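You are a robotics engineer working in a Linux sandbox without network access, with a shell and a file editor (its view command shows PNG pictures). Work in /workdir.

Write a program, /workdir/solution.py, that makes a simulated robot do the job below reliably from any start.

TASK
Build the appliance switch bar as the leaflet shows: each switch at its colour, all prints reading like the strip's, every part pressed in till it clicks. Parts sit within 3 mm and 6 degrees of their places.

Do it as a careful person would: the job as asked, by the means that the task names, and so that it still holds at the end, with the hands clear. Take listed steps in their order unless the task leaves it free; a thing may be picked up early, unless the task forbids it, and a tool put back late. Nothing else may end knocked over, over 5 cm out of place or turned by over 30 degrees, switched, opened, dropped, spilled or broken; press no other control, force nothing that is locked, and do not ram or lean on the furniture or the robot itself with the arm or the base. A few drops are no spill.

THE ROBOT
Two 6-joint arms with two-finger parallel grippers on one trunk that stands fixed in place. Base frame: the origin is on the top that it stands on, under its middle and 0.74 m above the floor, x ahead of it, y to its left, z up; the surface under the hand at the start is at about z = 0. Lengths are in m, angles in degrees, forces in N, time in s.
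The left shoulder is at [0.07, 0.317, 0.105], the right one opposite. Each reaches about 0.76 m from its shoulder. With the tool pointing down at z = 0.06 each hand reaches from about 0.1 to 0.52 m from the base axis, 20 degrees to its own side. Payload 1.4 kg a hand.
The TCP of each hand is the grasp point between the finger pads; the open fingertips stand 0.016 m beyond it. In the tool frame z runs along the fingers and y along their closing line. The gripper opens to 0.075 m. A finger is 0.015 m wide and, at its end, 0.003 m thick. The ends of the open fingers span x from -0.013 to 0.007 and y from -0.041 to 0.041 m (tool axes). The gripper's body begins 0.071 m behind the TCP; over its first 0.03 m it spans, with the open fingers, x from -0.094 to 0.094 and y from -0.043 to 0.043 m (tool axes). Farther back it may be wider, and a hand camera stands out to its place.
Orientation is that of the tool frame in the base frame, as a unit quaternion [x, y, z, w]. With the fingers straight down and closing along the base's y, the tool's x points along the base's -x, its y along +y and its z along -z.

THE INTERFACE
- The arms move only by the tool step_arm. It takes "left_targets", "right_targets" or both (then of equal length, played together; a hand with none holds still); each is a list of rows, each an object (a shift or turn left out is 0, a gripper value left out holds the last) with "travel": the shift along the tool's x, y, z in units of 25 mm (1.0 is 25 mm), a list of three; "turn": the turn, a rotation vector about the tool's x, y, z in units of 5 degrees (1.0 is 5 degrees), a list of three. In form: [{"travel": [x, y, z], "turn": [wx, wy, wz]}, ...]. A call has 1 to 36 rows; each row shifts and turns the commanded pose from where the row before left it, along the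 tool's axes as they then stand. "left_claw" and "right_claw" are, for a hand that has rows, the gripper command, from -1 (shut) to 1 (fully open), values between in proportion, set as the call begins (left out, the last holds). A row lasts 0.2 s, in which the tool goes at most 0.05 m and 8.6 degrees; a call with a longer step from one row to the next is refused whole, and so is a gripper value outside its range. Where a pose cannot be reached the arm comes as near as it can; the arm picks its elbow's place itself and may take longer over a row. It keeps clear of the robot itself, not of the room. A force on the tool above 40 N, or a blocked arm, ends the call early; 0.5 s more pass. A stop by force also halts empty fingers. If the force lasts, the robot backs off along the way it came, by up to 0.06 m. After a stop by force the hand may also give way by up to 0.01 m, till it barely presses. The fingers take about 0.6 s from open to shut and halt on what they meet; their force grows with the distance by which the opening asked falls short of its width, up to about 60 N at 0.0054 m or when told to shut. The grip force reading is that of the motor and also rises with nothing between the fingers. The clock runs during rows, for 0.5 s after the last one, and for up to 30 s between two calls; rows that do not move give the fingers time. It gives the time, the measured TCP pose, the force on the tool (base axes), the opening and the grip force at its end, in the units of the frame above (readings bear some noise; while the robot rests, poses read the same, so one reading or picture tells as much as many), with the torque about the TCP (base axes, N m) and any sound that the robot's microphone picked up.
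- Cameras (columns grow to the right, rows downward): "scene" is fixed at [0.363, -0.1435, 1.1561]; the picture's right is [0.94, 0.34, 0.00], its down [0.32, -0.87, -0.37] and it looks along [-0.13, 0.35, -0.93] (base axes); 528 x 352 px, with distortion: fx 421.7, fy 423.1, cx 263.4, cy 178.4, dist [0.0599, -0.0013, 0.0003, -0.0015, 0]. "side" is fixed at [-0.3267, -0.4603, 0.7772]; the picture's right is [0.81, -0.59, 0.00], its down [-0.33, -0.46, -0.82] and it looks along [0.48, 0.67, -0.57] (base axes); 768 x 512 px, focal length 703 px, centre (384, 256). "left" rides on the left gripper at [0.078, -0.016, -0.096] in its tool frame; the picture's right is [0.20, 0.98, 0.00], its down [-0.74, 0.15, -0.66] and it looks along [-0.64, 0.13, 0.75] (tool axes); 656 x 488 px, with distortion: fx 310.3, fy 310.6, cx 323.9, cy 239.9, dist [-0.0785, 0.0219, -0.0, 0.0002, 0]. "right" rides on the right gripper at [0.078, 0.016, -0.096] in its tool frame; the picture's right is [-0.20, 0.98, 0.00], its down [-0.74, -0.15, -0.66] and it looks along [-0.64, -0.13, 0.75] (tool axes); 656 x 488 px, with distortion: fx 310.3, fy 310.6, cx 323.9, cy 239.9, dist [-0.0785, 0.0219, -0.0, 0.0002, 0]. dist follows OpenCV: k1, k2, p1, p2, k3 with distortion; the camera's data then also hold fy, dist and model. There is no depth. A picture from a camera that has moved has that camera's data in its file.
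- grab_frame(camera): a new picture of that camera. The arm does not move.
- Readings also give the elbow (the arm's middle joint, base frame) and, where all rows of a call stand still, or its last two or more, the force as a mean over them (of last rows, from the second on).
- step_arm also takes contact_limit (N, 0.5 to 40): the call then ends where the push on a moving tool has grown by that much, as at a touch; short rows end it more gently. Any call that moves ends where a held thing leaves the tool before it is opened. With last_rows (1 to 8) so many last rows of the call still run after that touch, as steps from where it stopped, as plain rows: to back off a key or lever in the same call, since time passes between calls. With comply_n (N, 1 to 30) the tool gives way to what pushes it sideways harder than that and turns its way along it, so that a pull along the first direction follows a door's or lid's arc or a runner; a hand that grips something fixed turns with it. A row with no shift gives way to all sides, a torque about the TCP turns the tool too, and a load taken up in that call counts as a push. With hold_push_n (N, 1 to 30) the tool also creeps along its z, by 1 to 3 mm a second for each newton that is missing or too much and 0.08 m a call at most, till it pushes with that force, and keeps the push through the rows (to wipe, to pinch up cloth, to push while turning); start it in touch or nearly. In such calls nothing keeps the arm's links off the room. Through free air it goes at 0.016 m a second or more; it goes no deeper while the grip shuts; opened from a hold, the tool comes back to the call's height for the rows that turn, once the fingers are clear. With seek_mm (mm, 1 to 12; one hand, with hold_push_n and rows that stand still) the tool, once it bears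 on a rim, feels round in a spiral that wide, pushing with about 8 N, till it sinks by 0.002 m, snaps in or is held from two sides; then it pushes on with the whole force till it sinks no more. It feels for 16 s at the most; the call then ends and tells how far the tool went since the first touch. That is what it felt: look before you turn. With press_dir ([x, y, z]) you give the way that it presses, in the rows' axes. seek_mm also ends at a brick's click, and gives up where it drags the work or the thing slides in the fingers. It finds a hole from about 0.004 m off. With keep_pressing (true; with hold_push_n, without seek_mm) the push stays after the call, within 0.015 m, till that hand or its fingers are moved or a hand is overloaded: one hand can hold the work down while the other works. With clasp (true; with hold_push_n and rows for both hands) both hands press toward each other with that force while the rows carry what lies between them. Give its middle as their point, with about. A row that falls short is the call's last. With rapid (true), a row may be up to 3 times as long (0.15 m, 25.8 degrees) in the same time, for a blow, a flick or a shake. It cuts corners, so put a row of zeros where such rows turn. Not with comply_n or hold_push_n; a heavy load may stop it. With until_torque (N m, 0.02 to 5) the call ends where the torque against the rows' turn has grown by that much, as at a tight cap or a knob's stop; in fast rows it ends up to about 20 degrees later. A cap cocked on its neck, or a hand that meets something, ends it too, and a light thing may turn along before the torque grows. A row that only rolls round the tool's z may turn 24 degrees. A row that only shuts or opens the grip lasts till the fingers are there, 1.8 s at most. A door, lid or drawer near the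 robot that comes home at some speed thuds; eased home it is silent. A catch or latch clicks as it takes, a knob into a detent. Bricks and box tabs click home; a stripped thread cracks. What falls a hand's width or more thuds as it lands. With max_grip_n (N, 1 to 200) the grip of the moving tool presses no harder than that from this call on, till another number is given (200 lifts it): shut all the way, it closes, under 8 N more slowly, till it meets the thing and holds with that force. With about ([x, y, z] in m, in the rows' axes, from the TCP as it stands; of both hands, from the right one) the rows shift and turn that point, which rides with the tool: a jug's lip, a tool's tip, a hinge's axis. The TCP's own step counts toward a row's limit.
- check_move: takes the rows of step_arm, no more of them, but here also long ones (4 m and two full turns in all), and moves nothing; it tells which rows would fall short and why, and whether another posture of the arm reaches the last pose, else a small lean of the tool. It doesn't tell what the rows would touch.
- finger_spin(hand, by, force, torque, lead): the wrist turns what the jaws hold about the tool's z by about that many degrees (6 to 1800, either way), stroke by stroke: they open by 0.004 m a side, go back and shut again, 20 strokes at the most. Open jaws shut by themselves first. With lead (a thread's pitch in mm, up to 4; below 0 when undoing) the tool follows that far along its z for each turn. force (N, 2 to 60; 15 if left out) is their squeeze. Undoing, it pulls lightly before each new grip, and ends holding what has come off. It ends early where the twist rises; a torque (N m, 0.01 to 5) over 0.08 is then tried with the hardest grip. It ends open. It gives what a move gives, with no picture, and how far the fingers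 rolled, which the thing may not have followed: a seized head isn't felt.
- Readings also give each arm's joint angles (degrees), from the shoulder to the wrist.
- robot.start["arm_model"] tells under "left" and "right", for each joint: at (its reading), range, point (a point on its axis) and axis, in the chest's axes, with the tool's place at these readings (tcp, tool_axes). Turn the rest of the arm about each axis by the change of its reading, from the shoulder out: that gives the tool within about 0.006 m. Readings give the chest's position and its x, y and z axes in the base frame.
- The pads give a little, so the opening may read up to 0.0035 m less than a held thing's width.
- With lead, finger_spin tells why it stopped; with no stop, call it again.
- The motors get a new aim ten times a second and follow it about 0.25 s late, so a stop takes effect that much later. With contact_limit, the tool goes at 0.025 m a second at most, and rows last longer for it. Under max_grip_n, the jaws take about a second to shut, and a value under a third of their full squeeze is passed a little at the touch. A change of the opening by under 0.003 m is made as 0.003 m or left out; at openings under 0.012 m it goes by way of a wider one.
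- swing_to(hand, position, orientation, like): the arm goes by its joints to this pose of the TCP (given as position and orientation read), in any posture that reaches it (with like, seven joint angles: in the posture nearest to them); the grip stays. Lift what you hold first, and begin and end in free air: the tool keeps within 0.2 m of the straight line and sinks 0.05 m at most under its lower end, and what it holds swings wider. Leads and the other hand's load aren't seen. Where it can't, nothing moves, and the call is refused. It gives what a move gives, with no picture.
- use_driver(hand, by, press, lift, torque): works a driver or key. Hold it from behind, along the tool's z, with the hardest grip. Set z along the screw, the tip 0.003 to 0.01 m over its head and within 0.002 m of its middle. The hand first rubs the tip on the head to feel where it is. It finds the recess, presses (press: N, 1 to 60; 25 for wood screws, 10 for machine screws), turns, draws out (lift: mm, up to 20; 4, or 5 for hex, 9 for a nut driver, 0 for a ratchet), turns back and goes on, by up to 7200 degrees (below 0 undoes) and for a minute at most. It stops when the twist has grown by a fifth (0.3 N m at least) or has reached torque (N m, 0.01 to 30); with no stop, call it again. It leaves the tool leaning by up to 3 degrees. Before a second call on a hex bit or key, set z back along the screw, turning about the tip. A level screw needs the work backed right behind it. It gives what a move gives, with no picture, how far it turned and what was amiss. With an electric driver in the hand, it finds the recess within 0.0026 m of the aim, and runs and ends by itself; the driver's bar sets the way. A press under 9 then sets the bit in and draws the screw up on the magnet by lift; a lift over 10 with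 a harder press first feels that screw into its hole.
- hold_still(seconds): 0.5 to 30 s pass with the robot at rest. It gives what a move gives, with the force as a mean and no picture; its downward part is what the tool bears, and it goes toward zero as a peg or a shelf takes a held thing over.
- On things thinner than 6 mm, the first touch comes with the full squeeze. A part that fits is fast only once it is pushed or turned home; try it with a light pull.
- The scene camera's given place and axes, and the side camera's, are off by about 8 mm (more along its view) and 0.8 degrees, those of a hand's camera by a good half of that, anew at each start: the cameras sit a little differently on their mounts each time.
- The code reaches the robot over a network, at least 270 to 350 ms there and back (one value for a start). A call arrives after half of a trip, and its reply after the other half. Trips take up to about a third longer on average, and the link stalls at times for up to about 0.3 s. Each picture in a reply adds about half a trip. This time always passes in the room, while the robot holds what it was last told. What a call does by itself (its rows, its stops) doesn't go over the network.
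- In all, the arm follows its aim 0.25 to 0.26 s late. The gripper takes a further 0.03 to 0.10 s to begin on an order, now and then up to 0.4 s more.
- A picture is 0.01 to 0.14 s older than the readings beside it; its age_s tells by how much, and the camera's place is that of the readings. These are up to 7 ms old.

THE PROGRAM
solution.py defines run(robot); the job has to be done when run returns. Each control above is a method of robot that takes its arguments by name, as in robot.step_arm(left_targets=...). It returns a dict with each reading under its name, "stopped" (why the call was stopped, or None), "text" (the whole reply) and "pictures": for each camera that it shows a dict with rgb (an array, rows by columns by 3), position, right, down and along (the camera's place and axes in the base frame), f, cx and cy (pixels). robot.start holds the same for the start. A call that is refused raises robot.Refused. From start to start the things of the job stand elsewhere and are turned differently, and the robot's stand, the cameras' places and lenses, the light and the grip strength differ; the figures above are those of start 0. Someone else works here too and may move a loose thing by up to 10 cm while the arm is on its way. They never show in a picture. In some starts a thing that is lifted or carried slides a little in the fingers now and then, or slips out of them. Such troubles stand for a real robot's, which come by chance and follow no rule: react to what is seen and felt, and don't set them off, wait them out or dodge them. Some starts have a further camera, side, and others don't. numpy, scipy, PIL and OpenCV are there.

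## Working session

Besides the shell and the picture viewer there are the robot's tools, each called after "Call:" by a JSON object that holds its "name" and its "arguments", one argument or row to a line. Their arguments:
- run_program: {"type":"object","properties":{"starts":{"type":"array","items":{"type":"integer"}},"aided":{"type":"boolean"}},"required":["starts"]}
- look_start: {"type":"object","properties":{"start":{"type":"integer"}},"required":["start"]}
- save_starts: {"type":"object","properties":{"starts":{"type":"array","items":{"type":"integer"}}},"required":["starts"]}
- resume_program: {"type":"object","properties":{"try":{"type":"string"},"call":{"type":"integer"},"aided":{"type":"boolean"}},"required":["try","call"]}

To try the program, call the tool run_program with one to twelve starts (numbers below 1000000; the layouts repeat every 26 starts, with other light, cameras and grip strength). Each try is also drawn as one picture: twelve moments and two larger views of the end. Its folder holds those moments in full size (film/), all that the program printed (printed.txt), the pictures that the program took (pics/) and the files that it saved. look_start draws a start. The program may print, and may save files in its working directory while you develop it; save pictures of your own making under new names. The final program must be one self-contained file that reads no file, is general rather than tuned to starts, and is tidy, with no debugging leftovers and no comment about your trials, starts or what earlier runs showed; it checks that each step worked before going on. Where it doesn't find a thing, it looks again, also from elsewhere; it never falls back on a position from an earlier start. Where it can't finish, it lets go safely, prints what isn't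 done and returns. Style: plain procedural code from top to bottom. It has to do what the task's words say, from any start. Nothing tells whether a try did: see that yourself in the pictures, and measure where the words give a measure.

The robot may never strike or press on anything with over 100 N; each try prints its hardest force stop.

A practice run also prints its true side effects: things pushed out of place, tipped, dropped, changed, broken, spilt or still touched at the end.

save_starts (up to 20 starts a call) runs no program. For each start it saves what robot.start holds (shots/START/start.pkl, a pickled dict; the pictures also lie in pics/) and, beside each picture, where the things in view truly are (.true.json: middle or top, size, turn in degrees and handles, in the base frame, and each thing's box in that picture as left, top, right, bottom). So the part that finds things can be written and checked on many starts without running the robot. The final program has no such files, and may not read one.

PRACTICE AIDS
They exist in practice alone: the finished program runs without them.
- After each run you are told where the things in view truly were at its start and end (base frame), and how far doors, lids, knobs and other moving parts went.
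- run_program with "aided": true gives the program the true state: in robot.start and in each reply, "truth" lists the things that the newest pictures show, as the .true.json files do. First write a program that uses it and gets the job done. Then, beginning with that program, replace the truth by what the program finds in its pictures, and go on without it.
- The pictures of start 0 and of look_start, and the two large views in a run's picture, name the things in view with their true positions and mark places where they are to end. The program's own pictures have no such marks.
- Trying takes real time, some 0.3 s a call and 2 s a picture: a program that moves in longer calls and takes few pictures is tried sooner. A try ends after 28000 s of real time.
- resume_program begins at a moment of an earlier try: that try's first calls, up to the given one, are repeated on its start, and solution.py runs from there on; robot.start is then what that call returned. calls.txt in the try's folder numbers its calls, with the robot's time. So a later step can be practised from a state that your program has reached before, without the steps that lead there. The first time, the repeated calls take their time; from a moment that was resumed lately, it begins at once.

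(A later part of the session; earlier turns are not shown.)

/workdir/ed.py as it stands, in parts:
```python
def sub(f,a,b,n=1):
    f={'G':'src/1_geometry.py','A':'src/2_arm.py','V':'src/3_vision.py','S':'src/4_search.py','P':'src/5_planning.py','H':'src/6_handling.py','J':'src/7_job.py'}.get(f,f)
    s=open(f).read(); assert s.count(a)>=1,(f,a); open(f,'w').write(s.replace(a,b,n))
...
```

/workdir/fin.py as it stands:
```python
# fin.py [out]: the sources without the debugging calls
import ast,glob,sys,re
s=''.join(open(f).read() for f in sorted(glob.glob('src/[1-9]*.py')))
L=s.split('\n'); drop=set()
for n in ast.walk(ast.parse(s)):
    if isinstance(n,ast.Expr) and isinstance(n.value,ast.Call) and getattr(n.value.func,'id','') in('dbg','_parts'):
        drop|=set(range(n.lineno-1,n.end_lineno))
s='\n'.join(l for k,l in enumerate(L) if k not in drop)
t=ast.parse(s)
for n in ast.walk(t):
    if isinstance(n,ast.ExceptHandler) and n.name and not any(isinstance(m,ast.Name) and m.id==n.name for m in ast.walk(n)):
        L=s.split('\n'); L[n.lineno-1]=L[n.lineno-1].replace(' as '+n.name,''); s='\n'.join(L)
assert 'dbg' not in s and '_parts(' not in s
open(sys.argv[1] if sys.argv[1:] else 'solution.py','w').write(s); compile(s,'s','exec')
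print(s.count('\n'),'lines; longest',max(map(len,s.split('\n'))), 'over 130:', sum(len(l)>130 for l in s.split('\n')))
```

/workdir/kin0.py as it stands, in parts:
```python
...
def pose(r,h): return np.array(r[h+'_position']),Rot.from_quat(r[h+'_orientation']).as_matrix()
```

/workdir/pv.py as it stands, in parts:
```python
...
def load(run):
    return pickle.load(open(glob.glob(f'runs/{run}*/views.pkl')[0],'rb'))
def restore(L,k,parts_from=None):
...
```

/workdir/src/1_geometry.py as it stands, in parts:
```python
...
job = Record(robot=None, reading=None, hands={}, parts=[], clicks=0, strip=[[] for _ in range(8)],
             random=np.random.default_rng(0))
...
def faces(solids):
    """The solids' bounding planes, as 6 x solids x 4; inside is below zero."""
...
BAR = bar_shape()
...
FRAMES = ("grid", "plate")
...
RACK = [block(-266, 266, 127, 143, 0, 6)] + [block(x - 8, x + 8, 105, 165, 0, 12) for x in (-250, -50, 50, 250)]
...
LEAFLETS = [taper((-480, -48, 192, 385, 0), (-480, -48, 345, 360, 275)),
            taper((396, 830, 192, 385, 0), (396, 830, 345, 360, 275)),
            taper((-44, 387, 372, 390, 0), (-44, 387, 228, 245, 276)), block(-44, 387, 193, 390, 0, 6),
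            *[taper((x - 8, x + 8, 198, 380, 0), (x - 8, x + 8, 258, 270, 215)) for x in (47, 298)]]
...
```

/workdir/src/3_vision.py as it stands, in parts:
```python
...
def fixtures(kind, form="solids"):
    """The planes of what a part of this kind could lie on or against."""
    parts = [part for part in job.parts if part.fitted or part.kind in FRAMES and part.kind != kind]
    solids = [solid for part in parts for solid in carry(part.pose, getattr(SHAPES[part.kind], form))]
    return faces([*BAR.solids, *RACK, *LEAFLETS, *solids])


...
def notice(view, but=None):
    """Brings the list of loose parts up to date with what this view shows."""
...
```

View /workdir/v/a.png

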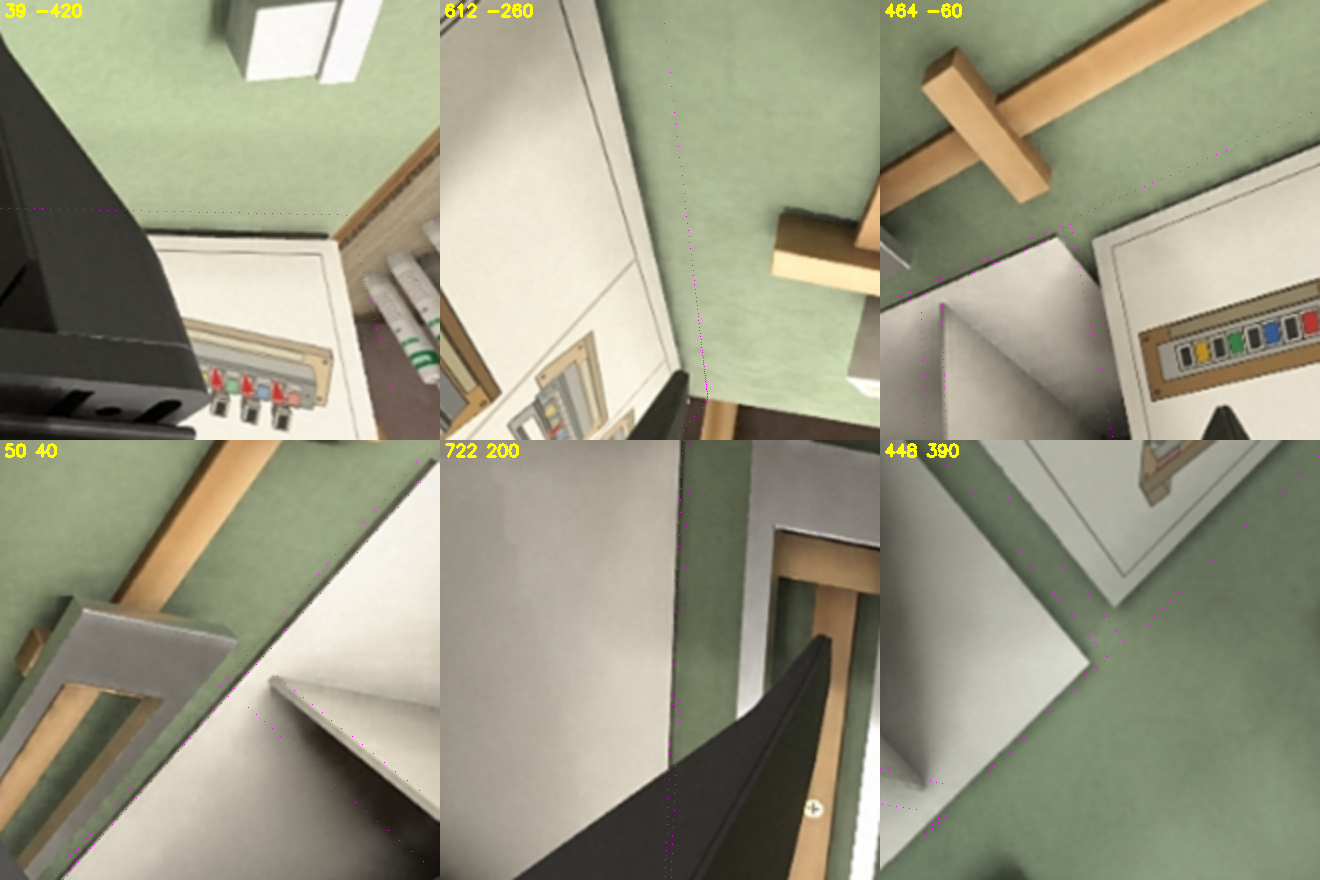

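```bash
cd /workdir; export OMP_NUM_THREADS=1; python - <<'E'
from ed import *
sub('V','''    """The planes of what a part of this kind could lie on or against."""''','''    """The planes of what a part of this kind could lie on or against, the leaflets without their safety margin."""''')
sub('V','return faces([*BAR.solids, *RACK, *LEAFLETS, *solids])','return faces([*BAR.solids, *RACK, *(solid + (0, 10, 0) for solid in LEAFLETS), *solids])')
E
cat > y8.py <<'E'
from pv import *
def dbg(*a): print(*a)
L=pickle.load(open('k116.pkl','rb'))
for k in (77,105,106,107,108,120,121,122,123,124):
    v=restore(L,k); job.parts=[p for p in job.parts if p.fitted or p.kind in FRAMES or norm(p.pose[:3,3]-(-278,113,18))>50]
    n=len(job.parts); notice(v)
    print(k,[(p.kind,p.pose[:3,3],p.pose[2,:3],round(p.score,2),p.evidence) for p in job.parts if norm(p.pose[:3,3]-(-278,113,18))<50])
E
python y8.py; cat src/2_arm.py
```

```text
77 [('blue', array([-274.63,  108.15,   19.39]), array([ 0.  , -0.99,  0.11]), np.float64(0.66), 1000)]
105 [('blue', array([-276.42,  108.56,   18.39]), array([ 0.01, -0.99,  0.11]), np.float64(0.69), 1000)]
106 [('blue', array([-276.66,  109.06,   18.35]), array([-0.  , -0.99,  0.11]), np.float64(0.72), 1000)]
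107 [('blue', array([-275.61,  108.42,   18.91]), array([0.01, 0.99, 0.12]), np.float64(0.79), np.float64(48.99799151977487))]
108 []
120 [('blue', array([-277.15,  108.71,   18.22]), array([ 0.01, -0.99,  0.12]), np.float64(0.66), 1000)]
121 [('blue', array([-276.39,  108.49,   18.26]), array([ 0.  , -0.99,  0.11]), np.float64(0.77), 1000)]
122 [('blue', array([-275.56,  108.53,   18.7 ]), array([0.01, 0.99, 0.12]), np.float64(0.77), np.float64(48.86955199311363))]
123 [('blue', array([-275.32,  108.96,   18.34]), array([0.02, 0.99, 0.11]), np.float64(1.0), np.float64(67.55373024586957))]
124 []


# ---------------------------------------------------------------- the arms

LIMITS = np.array([(-140, 140), (-86, 116), (4, 173), (-86.5, 86.5), (-86, 86), (-116, 116)])
FRICTION = np.array([0.3, 0.6, 0.5, 0.32, 0.4, 0.32])  # how far each joint trails its command
EFFORT = np.array([1.2, 1.2, 1, 0.8, 0.7, 0.6])
FOLDED = np.array([0, -15, 100, 80, 0, 0.0])
DOWN = turn("y", 180)
# How large an arm's errors may be: joint offsets, sag, stand, tool and link lengths.
ERROR_SIZES = np.r_[1, 1, 1, 3, 1.5, 2.5, 0.5, 0.7, 1.2, 0.3, 0.7, 0.3, 20, 20, 6, 0.6, 0.6, 1.5,
                    1, 1, 1, 0.2, 0.2, 0.2, 1.5, 1.5, 1.5]


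def chain(q, longer=(0, 0, 0)):
    """Upper arm, forearm, wrist and tool in the frame of the arm's foot."""
    upper = turn("z", q[..., 0]) @ shift(20, 0, 0) @ turn("y", q[..., 1])
    fore = upper @ shift(0, 0, 264 + longer[0]) @ turn("y", q[..., 2])
    wrist = fore @ shift(-60, 0, 245 + longer[1]) @ turn("y", q[..., 3])
    tool = wrist @ shift(0, 0, 74 + longer[2]) @ turn("x", q[..., 4]) @ turn("z", q[..., 5]) @ shift(44, 0, 166.2)
    return upper, fore, wrist, tool


def unchain(tool):
    """The joint angles for a pose in the frame of the arm's foot; past reach, the elbow leaves its range."""
    x, y, z = np.moveaxis((tool @ [-44, 0, -166.2, 1])[..., :3], -1, 0)
    swing = np.degrees(np.arctan2(y, x))
    axes = turn("z", -swing) @ tool
    pitch = np.arctan2(axes[..., 0, 2], axes[..., 2, 2]) % (2 * np.pi)
    yaw, roll = -np.arcsin(np.clip(axes[..., 1, 2], -1, 1)), np.arctan2(axes[..., 1, 0], axes[..., 1, 1])
    out, up, fore = np.hypot(x, y) - 20 - 74 * np.sin(pitch), z - 74 * np.cos(pitch), np.hypot(60, 245)
    cosine = (out ** 2 + up ** 2 - 264 ** 2 - fore ** 2) / (2 * 264 * fore)
    bend = np.arccos(np.clip(cosine, -1, 1))
    shoulder = np.arctan2(out, up) - np.arctan2(fore * np.sin(bend), 264 + fore * np.cos(bend))
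    elbow = np.where(cosine < 0.985, bend + np.arctan2(60, 245), 0)
    return np.stack([swing, *np.degrees([shoulder, elbow, pitch - shoulder - elbow, yaw, roll])], -1)


def links(hand, q, errors=None):
    """Where the links truly are, in the bar's frame, when the joints read q."""
    errors = hand.errors if errors is None else errors
    angles = np.radians(np.moveaxis(q, -1, 0))
    upper, fore, pitch = np.cumsum(angles[1:4], 0)
    on_wrist = np.sin(pitch) / 2
    on_elbow = on_wrist + 0.84 * np.sin(fore - 0.24)
    loads = np.stack([on_elbow + 0.88 * np.sin(upper), on_elbow, on_wrist, np.cos(angles[5]),
                      np.sin(angles[4]), np.sin(angles[5])], -1)
    sag = (loads * errors[6:12]) @ np.eye(6)[[1, 2, 3, 3, 4, 4]]
    *arm, tool = (hand.stand @ twist(errors[12:18]) @ link for link in chain(q + errors[:6] + sag, errors[24:]))
    return *arm, tool @ twist(errors[18:24])


def tool_at(hand, q):
    return links(hand, q)[3]


def joints_for(hand, tool):
    """The joint readings that truly bring the tool to this pose."""
    to_foot = inv(hand.stand @ twist(hand.errors[12:18]))
    ideal = unchain(to_foot @ tool)
    q = ideal - hand.errors[:6]
    for _ in range(2):
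        q = q + np.clip(ideal - unchain(to_foot @ tool_at(hand, q)), -3, 3)
    return np.where(ideal[..., 2:3] > 0, q, 999)


def slack(q):
    """Degrees left to the nearest joint limit."""
    return np.minimum(q - LIMITS[:, 0], LIMITS[:, 1] - q).min(-1)


def sensitivity(hand, q):
    """How the tool's pose, in its own axes, changes with each of the arm's errors."""
    nudged = [links(hand, q, hand.errors + step)[3] for step in np.eye(len(ERROR_SIZES)) * 0.01]
    return untwist(inv(tool_at(hand, q)) @ np.array(nudged)).T / 0.01


def learn(hand, q, tool, noise):
    """Kalman update of the arm's errors from a sighting of the tool's true pose."""
    before = hand.errors
    for _ in range(2):
        slope = sensitivity(hand, q)
        gain = hand.doubt @ slope.T @ inv(slope @ hand.doubt @ slope.T + noise)
        hand.errors = before + gain @ (untwist(inv(tool_at(hand, q)) @ tool) + slope @ (hand.errors - before))
    hand.doubt = hand.doubt - gain @ slope @ hand.doubt


def set_up_hand(name):
    side = 1 if name == "left" else -1
    foot = np.add(job.reading["arm_model"][name]["point"][0], job.reading["chest position"]) * 1000
    foot = shift(foot[0], foot[1], job.reading["chest position"][2] * 1000)
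    mount = shift(78, -16 * side, -96.8)
    mount[:3, :3] = Rotation.from_matrix(np.transpose(
        [(0.2025 * side, 0.9793, 0), (-0.7387, 0.153 * side, -0.6565), (-0.643, 0.133 * side, 0.7543)])).as_matrix()
    job.hands[name] = Record(name=name, side=side, foot=foot, stand=foot, mount=mount, errors=0 * ERROR_SIZES,
                             doubt=np.diag(ERROR_SIZES ** 2), calibrated=False, usable=True, anchored=False,
                             held=None, grip=None, aside=np.r_[75 if name == "left" else 0, FOLDED[1:]],
                             barred=np.full((1, 6), 999.0), trail=np.zeros((0, 6)))


def ask(control, **arguments):
    """Calls the robot, and counts the parts that are heard to click home or to pop out."""
    reply = getattr(job.robot, control)(**arguments)
    heard = str(reply.get("heard"))
    job.clicks += heard.count("snap") + heard.count("click") - heard.count("pop")
    return reply


def take_picture(camera):
    return ask("grab_frame", camera=camera)["pictures"][camera]


def take_reading(reading):
    job.reading = reading
    for hand in job.hands.values():
        hand.read = shift(*np.multiply(reading[hand.name + "_position"], 1000))
        hand.read[:3, :3] = Rotation.from_quat(reading[hand.name + "_orientation"]).as_matrix()
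        hand.q = unchain(inv(hand.foot) @ hand.read)
        hand.width = reading[hand.name + "_gripper_width"] * 1000
    return reading


# ---------------------------------------------------------------- keeping clear

# A finger's sections: z, back, front and thickness.
FINGER = np.array([(16, -5, 7.6, 2.8), (-12, -28.5, 7.8, 7.5), (-38, -55, 8, 18), (-50, -88, 8, 23), (-62, -90, 9, 25)])


def gripper_solids(width):
    pieces = [taper((b0, f0, 0, t0, z0), (b1, f1, 0, t1, z1))
              for (z0, b0, f0, t0), (z1, b1, f1, t1) in zip(FINGER, FINGER[1:])]
    finger = np.array(pieces) + (0, width / 2, 0)
    return np.r_[finger, finger * (1, -1, 1), [block(-94, 12, -62, 62, -100, -61)]]


def gripper_balls(hand, width):
    """Balls (x, y, z, radius) in the tool's frame that cover fingers, body and camera."""
    balls = []
    for z in (16, 12, 7, 2, -3, -7, -12, -22, -34, -44, -51, -60):
        back, front, thick = (np.interp(-z, -FINGER[:, 0], FINGER[:, k]) for k in (1, 2, 3))
        section = [(front, 0), (front, thick), (back, 0), (back - (z < -50), thick * (0.6 if z > -40 else 0.95))]
        if z < -5:
            section.append(((back + front) / 2, thick * 0.8))
        balls += [(x, side * (width / 2 + y), z, (16 - z) / 30) for x, y in section for side in (-1, 1)]
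    balls += [(x, y, -84, 17) for x in (-79, -42, -2) for y in (-35, 0, 35)]
    balls += [(-44, 0, z, 42) for z in (-120, -150, -180)]
    balls += [(*hand.mount[:3, 3] + (4, 0, -5), 23), (45, -10 * hand.side, -108, 14), (15, -5 * hand.side, -112, 14)]
    return np.array(balls)


def arm_solids(hand, q):
    """Foot, upper arm, forearm and wrist."""
    upper, fore, wrist, _ = links(hand, q)
    foot = hand.stand @ twist(hand.errors[12:18])
    return [carry(foot, block(-38, 38, -102, 102, -105, -100)), *carry(foot, np.array(drum(46, -105, -45, 3))),
            carry(foot @ turn("z", q[0]), block(-40, 58, -42, 42, -45, 40)),
            carry(upper, block(-34, 34, -36, 36, 0, 305)),
            carry(fore, block(-95, 35, -40, 40, -35, 280)), carry(wrist, block(-105, 40, -45, 45, -40, 180))]


def surroundings(hand, but=None):
    """All solids that the hand could meet while the other arm is aside, except one part and its own arm."""
    other = job.hands["right" if hand.name == "left" else "left"]
    mast = carry(hand.stand @ inv(hand.foot), np.array([block(-48, 48, -48, 48, 0, 800), *drum(62, 0, 25, 2)]))
    solids = [*BAR.solids, *RACK, *LEAFLETS, *NEIGHBOUR, *mast, *arm_solids(other, other.aside),
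              carry(tool_at(other, other.aside), block(-100, 105, -70, 70, -130, 25))]
    for part in job.parts:
        if part is not but and part is not hand.held:
            solids += list(carry(part.pose, SHAPES[part.kind].hull))
    return solids


def clearance(hand, q, planes, width, load=None):
    """For each posture, the least gap from the hand (with the load's points) and arm to everything else."""
    upper, fore, wrist, tool = links(hand, q)
    balls = gripper_balls(hand, width)
    if load is not None:
        balls = np.r_[balls, np.c_[load, np.zeros(len(load))]]
    hand_points = carry(tool, balls[:, :3])
    arm_points = [carry(wrist, [(0, 0, 0), (-50, 0, 35), (-68, 0, 74)]),
                  carry(fore, [(-60, 0, z) for z in (40, 110, 180)]), carry(upper, [(0, 0, 264)])]
    points = np.concatenate([hand_points, *arm_points], 1)
    radii = np.r_[balls[:, 3], 45, 42, 46, 45, 42, 42, 55]
    gaps = np.minimum(distance(planes, points.reshape(-1, 3)).reshape(len(q), -1), points[..., 2]) - radii
    foot = hand.stand @ twist(hand.errors[12:18])
    on_foot, on_arm = carry(inv(foot), hand_points), carry(inv(upper), hand_points)
    to_foot = np.maximum(norm(on_foot[..., :2], axis=2) - 46, on_foot[..., 2] + 20)
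    on_arm[..., 2] -= np.clip(on_arm[..., 2], 0, 264)
    to_arm = np.maximum(norm(on_arm[..., ::2], axis=2) - 35, np.abs(on_arm[..., 1]) - 42)
    to_barred = 3 * (norm((q[:, None] - hand.barred) * (0.4, 0.7, 1, 1, 0.7, 0.3), axis=2) - 7)
    return np.c_[gaps, np.minimum(to_foot, to_arm) - np.minimum(balls[:, 3], 14), to_barred].min(1)


def load_points(hand):
    return None if hand.held is None else carry(hand.grip, SHAPES[hand.held.kind].skin)


# ---------------------------------------------------------------- moving

def hover_over(tool):
    """Back from a pose, half way between straight up and straight back."""
    away = (0, 0, 1) - tool[..., :3, 2]
    return shift(*np.moveaxis(45 * away / norm(away, axis=-1, keepdims=True), -1, 0)) @ tool


def anchor(hand):
    """Makes the commanded pose known, which it is not at the start, after a stop or once it has drifted."""
    if not hand.anchored:
        hand.aim = np.clip(hand.q, LIMITS[:, 0], LIMITS[:, 1])
        hand.command = hand.foot @ chain(hand.aim)[3]
        try:
            take_reading(ask("swing_to", hand=hand.name, position=(hand.command[:3, 3] / 1000).tolist(),
                             orientation=Rotation.from_matrix(hand.command[:3, :3]).as_quat().tolist(),
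                             like=list(job.reading[hand.name + "_joint angles"])))
            hand.anchored = True
        except job.robot.Refused:
            hand.anchored = False


def targets(hand, commands):
    """The rows that lead from the first of some commanded poses through the others."""
    rows = untwist(inv(commands[:-1]) @ np.array(commands[1:]))
    rows = [{"travel": (row[:3] / 25).tolist(), "turn": (row[3:] / 5).tolist()} for row in rows]
    return {hand.name + "_targets": rows}


def step(hand, commands, **options):
    try:
        reading = take_reading(ask("step_arm", **targets(hand, commands), **options))
    except job.robot.Refused as refusal:
        hand.anchored = False
        raise Trouble("a move was refused: %s" % refusal)
    if reading["stopped"] or "out of reach" in reading["text"]:
        hand.anchored = False
    return reading


def set_fingers(hand, width, **options):
    step(hand, [np.eye(4), np.eye(4)], **options, **{hand.name + "_claw": float(np.clip(width / 37.5 - 1, -1, 1))})


def shun(hand, q):
    """Keeps the arm away from this posture from now on."""
    hand.barred = np.r_[hand.barred, [q]]


def first_refused(hand, postures):
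    """The first posture on the way through these that the robot would not take, or None."""
    corners = np.r_[[hand.aim], postures]
    along = np.r_[0, np.cumsum(norm(np.diff(corners, axis=0), axis=1) + 0.01)]
    marks = np.sort(np.r_[along[1:], np.linspace(0, along[-1], 37 - len(postures))[1:-1]])
    q = np.transpose([np.interp(marks, along, joint) for joint in corners.T])
    try:
        text = ask("check_move", **targets(hand, [hand.command, *hand.foot @ chain(q)[3]]))["text"]
    except job.robot.Refused:
        return None
    refused = re.search(r"fall short: row (\d+)", text)
    return q[int(refused[1]) - 1] if refused else None


def follow(hand, postures, pace=1.0, lead=FRICTION):
    """Moves the joints through the postures, easing in and out, and leading each by its friction while it moves."""
    anchor(hand)
    commands = [hand.command]
    for q in postures:
        start, way, hand.aim = hand.aim, q - hand.aim, q
        path = hand.foot @ chain(np.linspace(start, q, 9))[3]
        pieces = untwist(inv(path[:-1]) @ path[1:])
        length = 8 * max(norm(pieces[:, :3], axis=1).max() / (46 * pace), norm(pieces[:, 3:], axis=1).max() / 8)
        share = np.r_[0.4, np.ones(int(np.ceil(length))), 0.35, 0.15] if length > 0.4 else np.ones(1)
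        share = (np.cumsum(share) / share.sum())[:, None]
        commands += list(hand.foot @ chain(start + share * way + lead * np.sign(way) * (np.abs(way) > 0.04))[3])
    hand.command = hand.foot @ chain(hand.aim)[3]
    commands += [commands[-1], hand.command]
    for first in range(0, len(commands) - 1, 36):
        reading = step(hand, commands[first:first + 37])
        if reading["stopped"]:
            raise Trouble("the arm was stopped: %s" % reading["stopped"])
        if "out of reach" in reading["text"] and np.abs(hand.q - hand.aim).max() > 4:
            raise Trouble("the arm fell short")


def glide(hand, tool, pace=0.2, lead=FRICTION):
    """A short straight move of the tool."""
    anchor(hand)
    start = tool_at(hand, hand.aim)
    way = untwist(inv(start) @ tool)
    pieces = int(norm(way[:3]) // 35) + 1
    postures = joints_for(hand, start @ twist(np.outer(np.arange(1, pieces + 1) / pieces, way)))
    if slack(postures).min() < -4:
        raise Trouble("a pose is out of reach")
    follow(hand, np.clip(postures, LIMITS[:, 0] - 0.5, LIMITS[:, 1] + 0.5), pace, lead)


def nudge(hand, point, offset, roll=0):
    """Shifts a point of the tool by a small offset, using the joints that follow small steps best."""
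    joints = [1, 3, 4]
    q = hand.aim + np.eye(6)[5] * (roll if abs(roll) > 0.08 else 0)
    tools = tool_at(hand, q + np.r_[np.zeros((1, 6)), np.eye(6)[joints] * 0.01])
    offset = offset - carry(tools[0], point) + carry(tool_at(hand, hand.aim), point)
    slope = (carry(tools[1:], [point])[:, 0] - carry(tools[0], point)).T / 0.01
    change = np.linalg.solve(slope.T @ slope + 0.05 * np.eye(3), slope.T @ offset)
    change[np.abs(change) * norm(slope, axis=0) < (0.5, 0.3, 0.3)] = 0
    q[joints] += np.clip(change, -2, 2)
    follow(hand, [np.clip(q, LIMITS[:, 0] - 0.5, LIMITS[:, 1] + 0.5)])


def settle(hand, tool, within):
    """Trims the tool's position by the readings."""
    for _ in range(3):
        offset = tool[:3, 3] - tool_at(hand, hand.q)[:3, 3]
        if norm(offset) < within or norm(offset) > 7:
            break
        nudge(hand, (0, 0, 0), offset)
    return norm(tool[:3, 3] - tool_at(hand, hand.q)[:3, 3])


def clear_route(hand, goal, margin, extra):
    """The shortest way to a posture over up to two stops that keeps the margin, except near its ends.
    A load is carried over the bench only."""
    planes, load, width = faces(surroundings(hand)), load_points(hand), hand.width
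    ends = np.array([hand.aim, goal])
    tools = tool_at(hand, ends)
    room = clearance(hand, ends, planes, width, load)
    lifted = joints_for(hand, np.concatenate([raised(tools, height) for height in (25, 55, 90)]))
    folded = np.where([1, 0, 0, 0, 0, 1], ends, FOLDED)
    midway = [(ends.mean(0) + folded.mean(0) * share) / (1 + share) for share in (0.3, 1)]
    stops = np.r_[lifted, hand.trail[-4:], folded, (ends + folded) / 2, midway]
    strewn = stops[job.random.integers(6, len(stops), extra)] + job.random.normal(0, 10 + extra / 8, (extra, 6))
    stops = np.r_[stops, strewn]
    stops = np.r_[ends, stops[slack(stops) > 0]]
    checked = {}

    def clear(a, b):
        if (a, b) not in checked:
            q = np.linspace(stops[a], stops[b], int(norm((stops[a] - stops[b]) * EFFORT) / 2.5) + 3)
            places = tool_at(hand, q)[:, :3, 3]
            away = norm(places[:, None] - tools[:, :3, 3], axis=2)
            needed = np.minimum((room - 1.5 + away / 5).min(1), margin)
            safe = load is None or (is_over_bench(places, 20) | (away.min(1) < 40)).all()
            checked[a, b] = safe and (clearance(hand, q, planes, width, load) >= needed).all()
        return checked[a, b]

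    between = range(2, len(stops))
    lengths = norm((stops[:, None] - stops) * EFFORT, axis=2) + 10
    routes = [(0, 1)] + [(0, a, 1) for a in between] + [(0, a, b, 1) for a in between for b in between if a != b]
    for route in sorted(routes, key=lambda route: lengths[route[:-1], route[1:]].sum()):
        legs = list(zip(route, route[1:]))
        if all(clear(a, b) for a, b in [legs[0], legs[-1]] + legs):
            return stops[list(route[1:])]
    return None


def travel(hand, goal, width=None, then=()):
    """Sets the fingers and goes to a posture by a clear way, if the robot would go on from there to some others."""
    if width is not None and abs(width - hand.width) > 1.5:
        set_fingers(hand, width)
    anchor(hand)
    tries = [(16, 24), (16, 90), (8, 90), (4, 150)]
    for _ in range(8):
        route = clear_route(hand, goal, *tries[0])
        if route is None:
            tries = tries[1:] or tries
            continue
        refused = first_refused(hand, [*route, *then])
        if refused is None:
            hand.trail = np.r_[hand.trail, route]
            follow(hand, route)
            hand.anchored &= norm((hand.read - hand.command)[:3, 3]) < 3 and np.abs(hand.q - goal).max() < 2
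            if np.abs(hand.q - goal).max() > 6:
                raise Trouble("the arm did not arrive")
            return
        dbg('  REFUSED', refused.round(), 'goal', goal.round())
        shun(hand, refused)
        if min(norm(refused - end) for end in (goal, *then)) < 12:
            break
    if len(tries) > 1:
        shun(hand, goal)
    raise Trouble("no clear way for the arm")


def approach(hand, tool, width=None):
    """Goes to the hover pose that belongs to a pose of the tool."""
    above, there = joints_for(hand, np.array([hover_over(tool), tool]))
    travel(hand, above, width, [np.clip(there, LIMITS[:, 0], LIMITS[:, 1])])
```

```bash
cd /workdir; cat mk.sh; ./mk.sh; cp -r src src_048; python fin.py _final.py; python lint.py
```

```text
#!/bin/bash
# mk.sh [extra files]: builds solution.py with the development hooks
cat src/[1-9]*.py "$@" dev.py > solution.py && python -m py_compile solution.py && wc -l solution.py
2038 solution.py
1972 lines; longest 120 over 130: 0
unused top {'_', 'run'}
attrs never read set()
```

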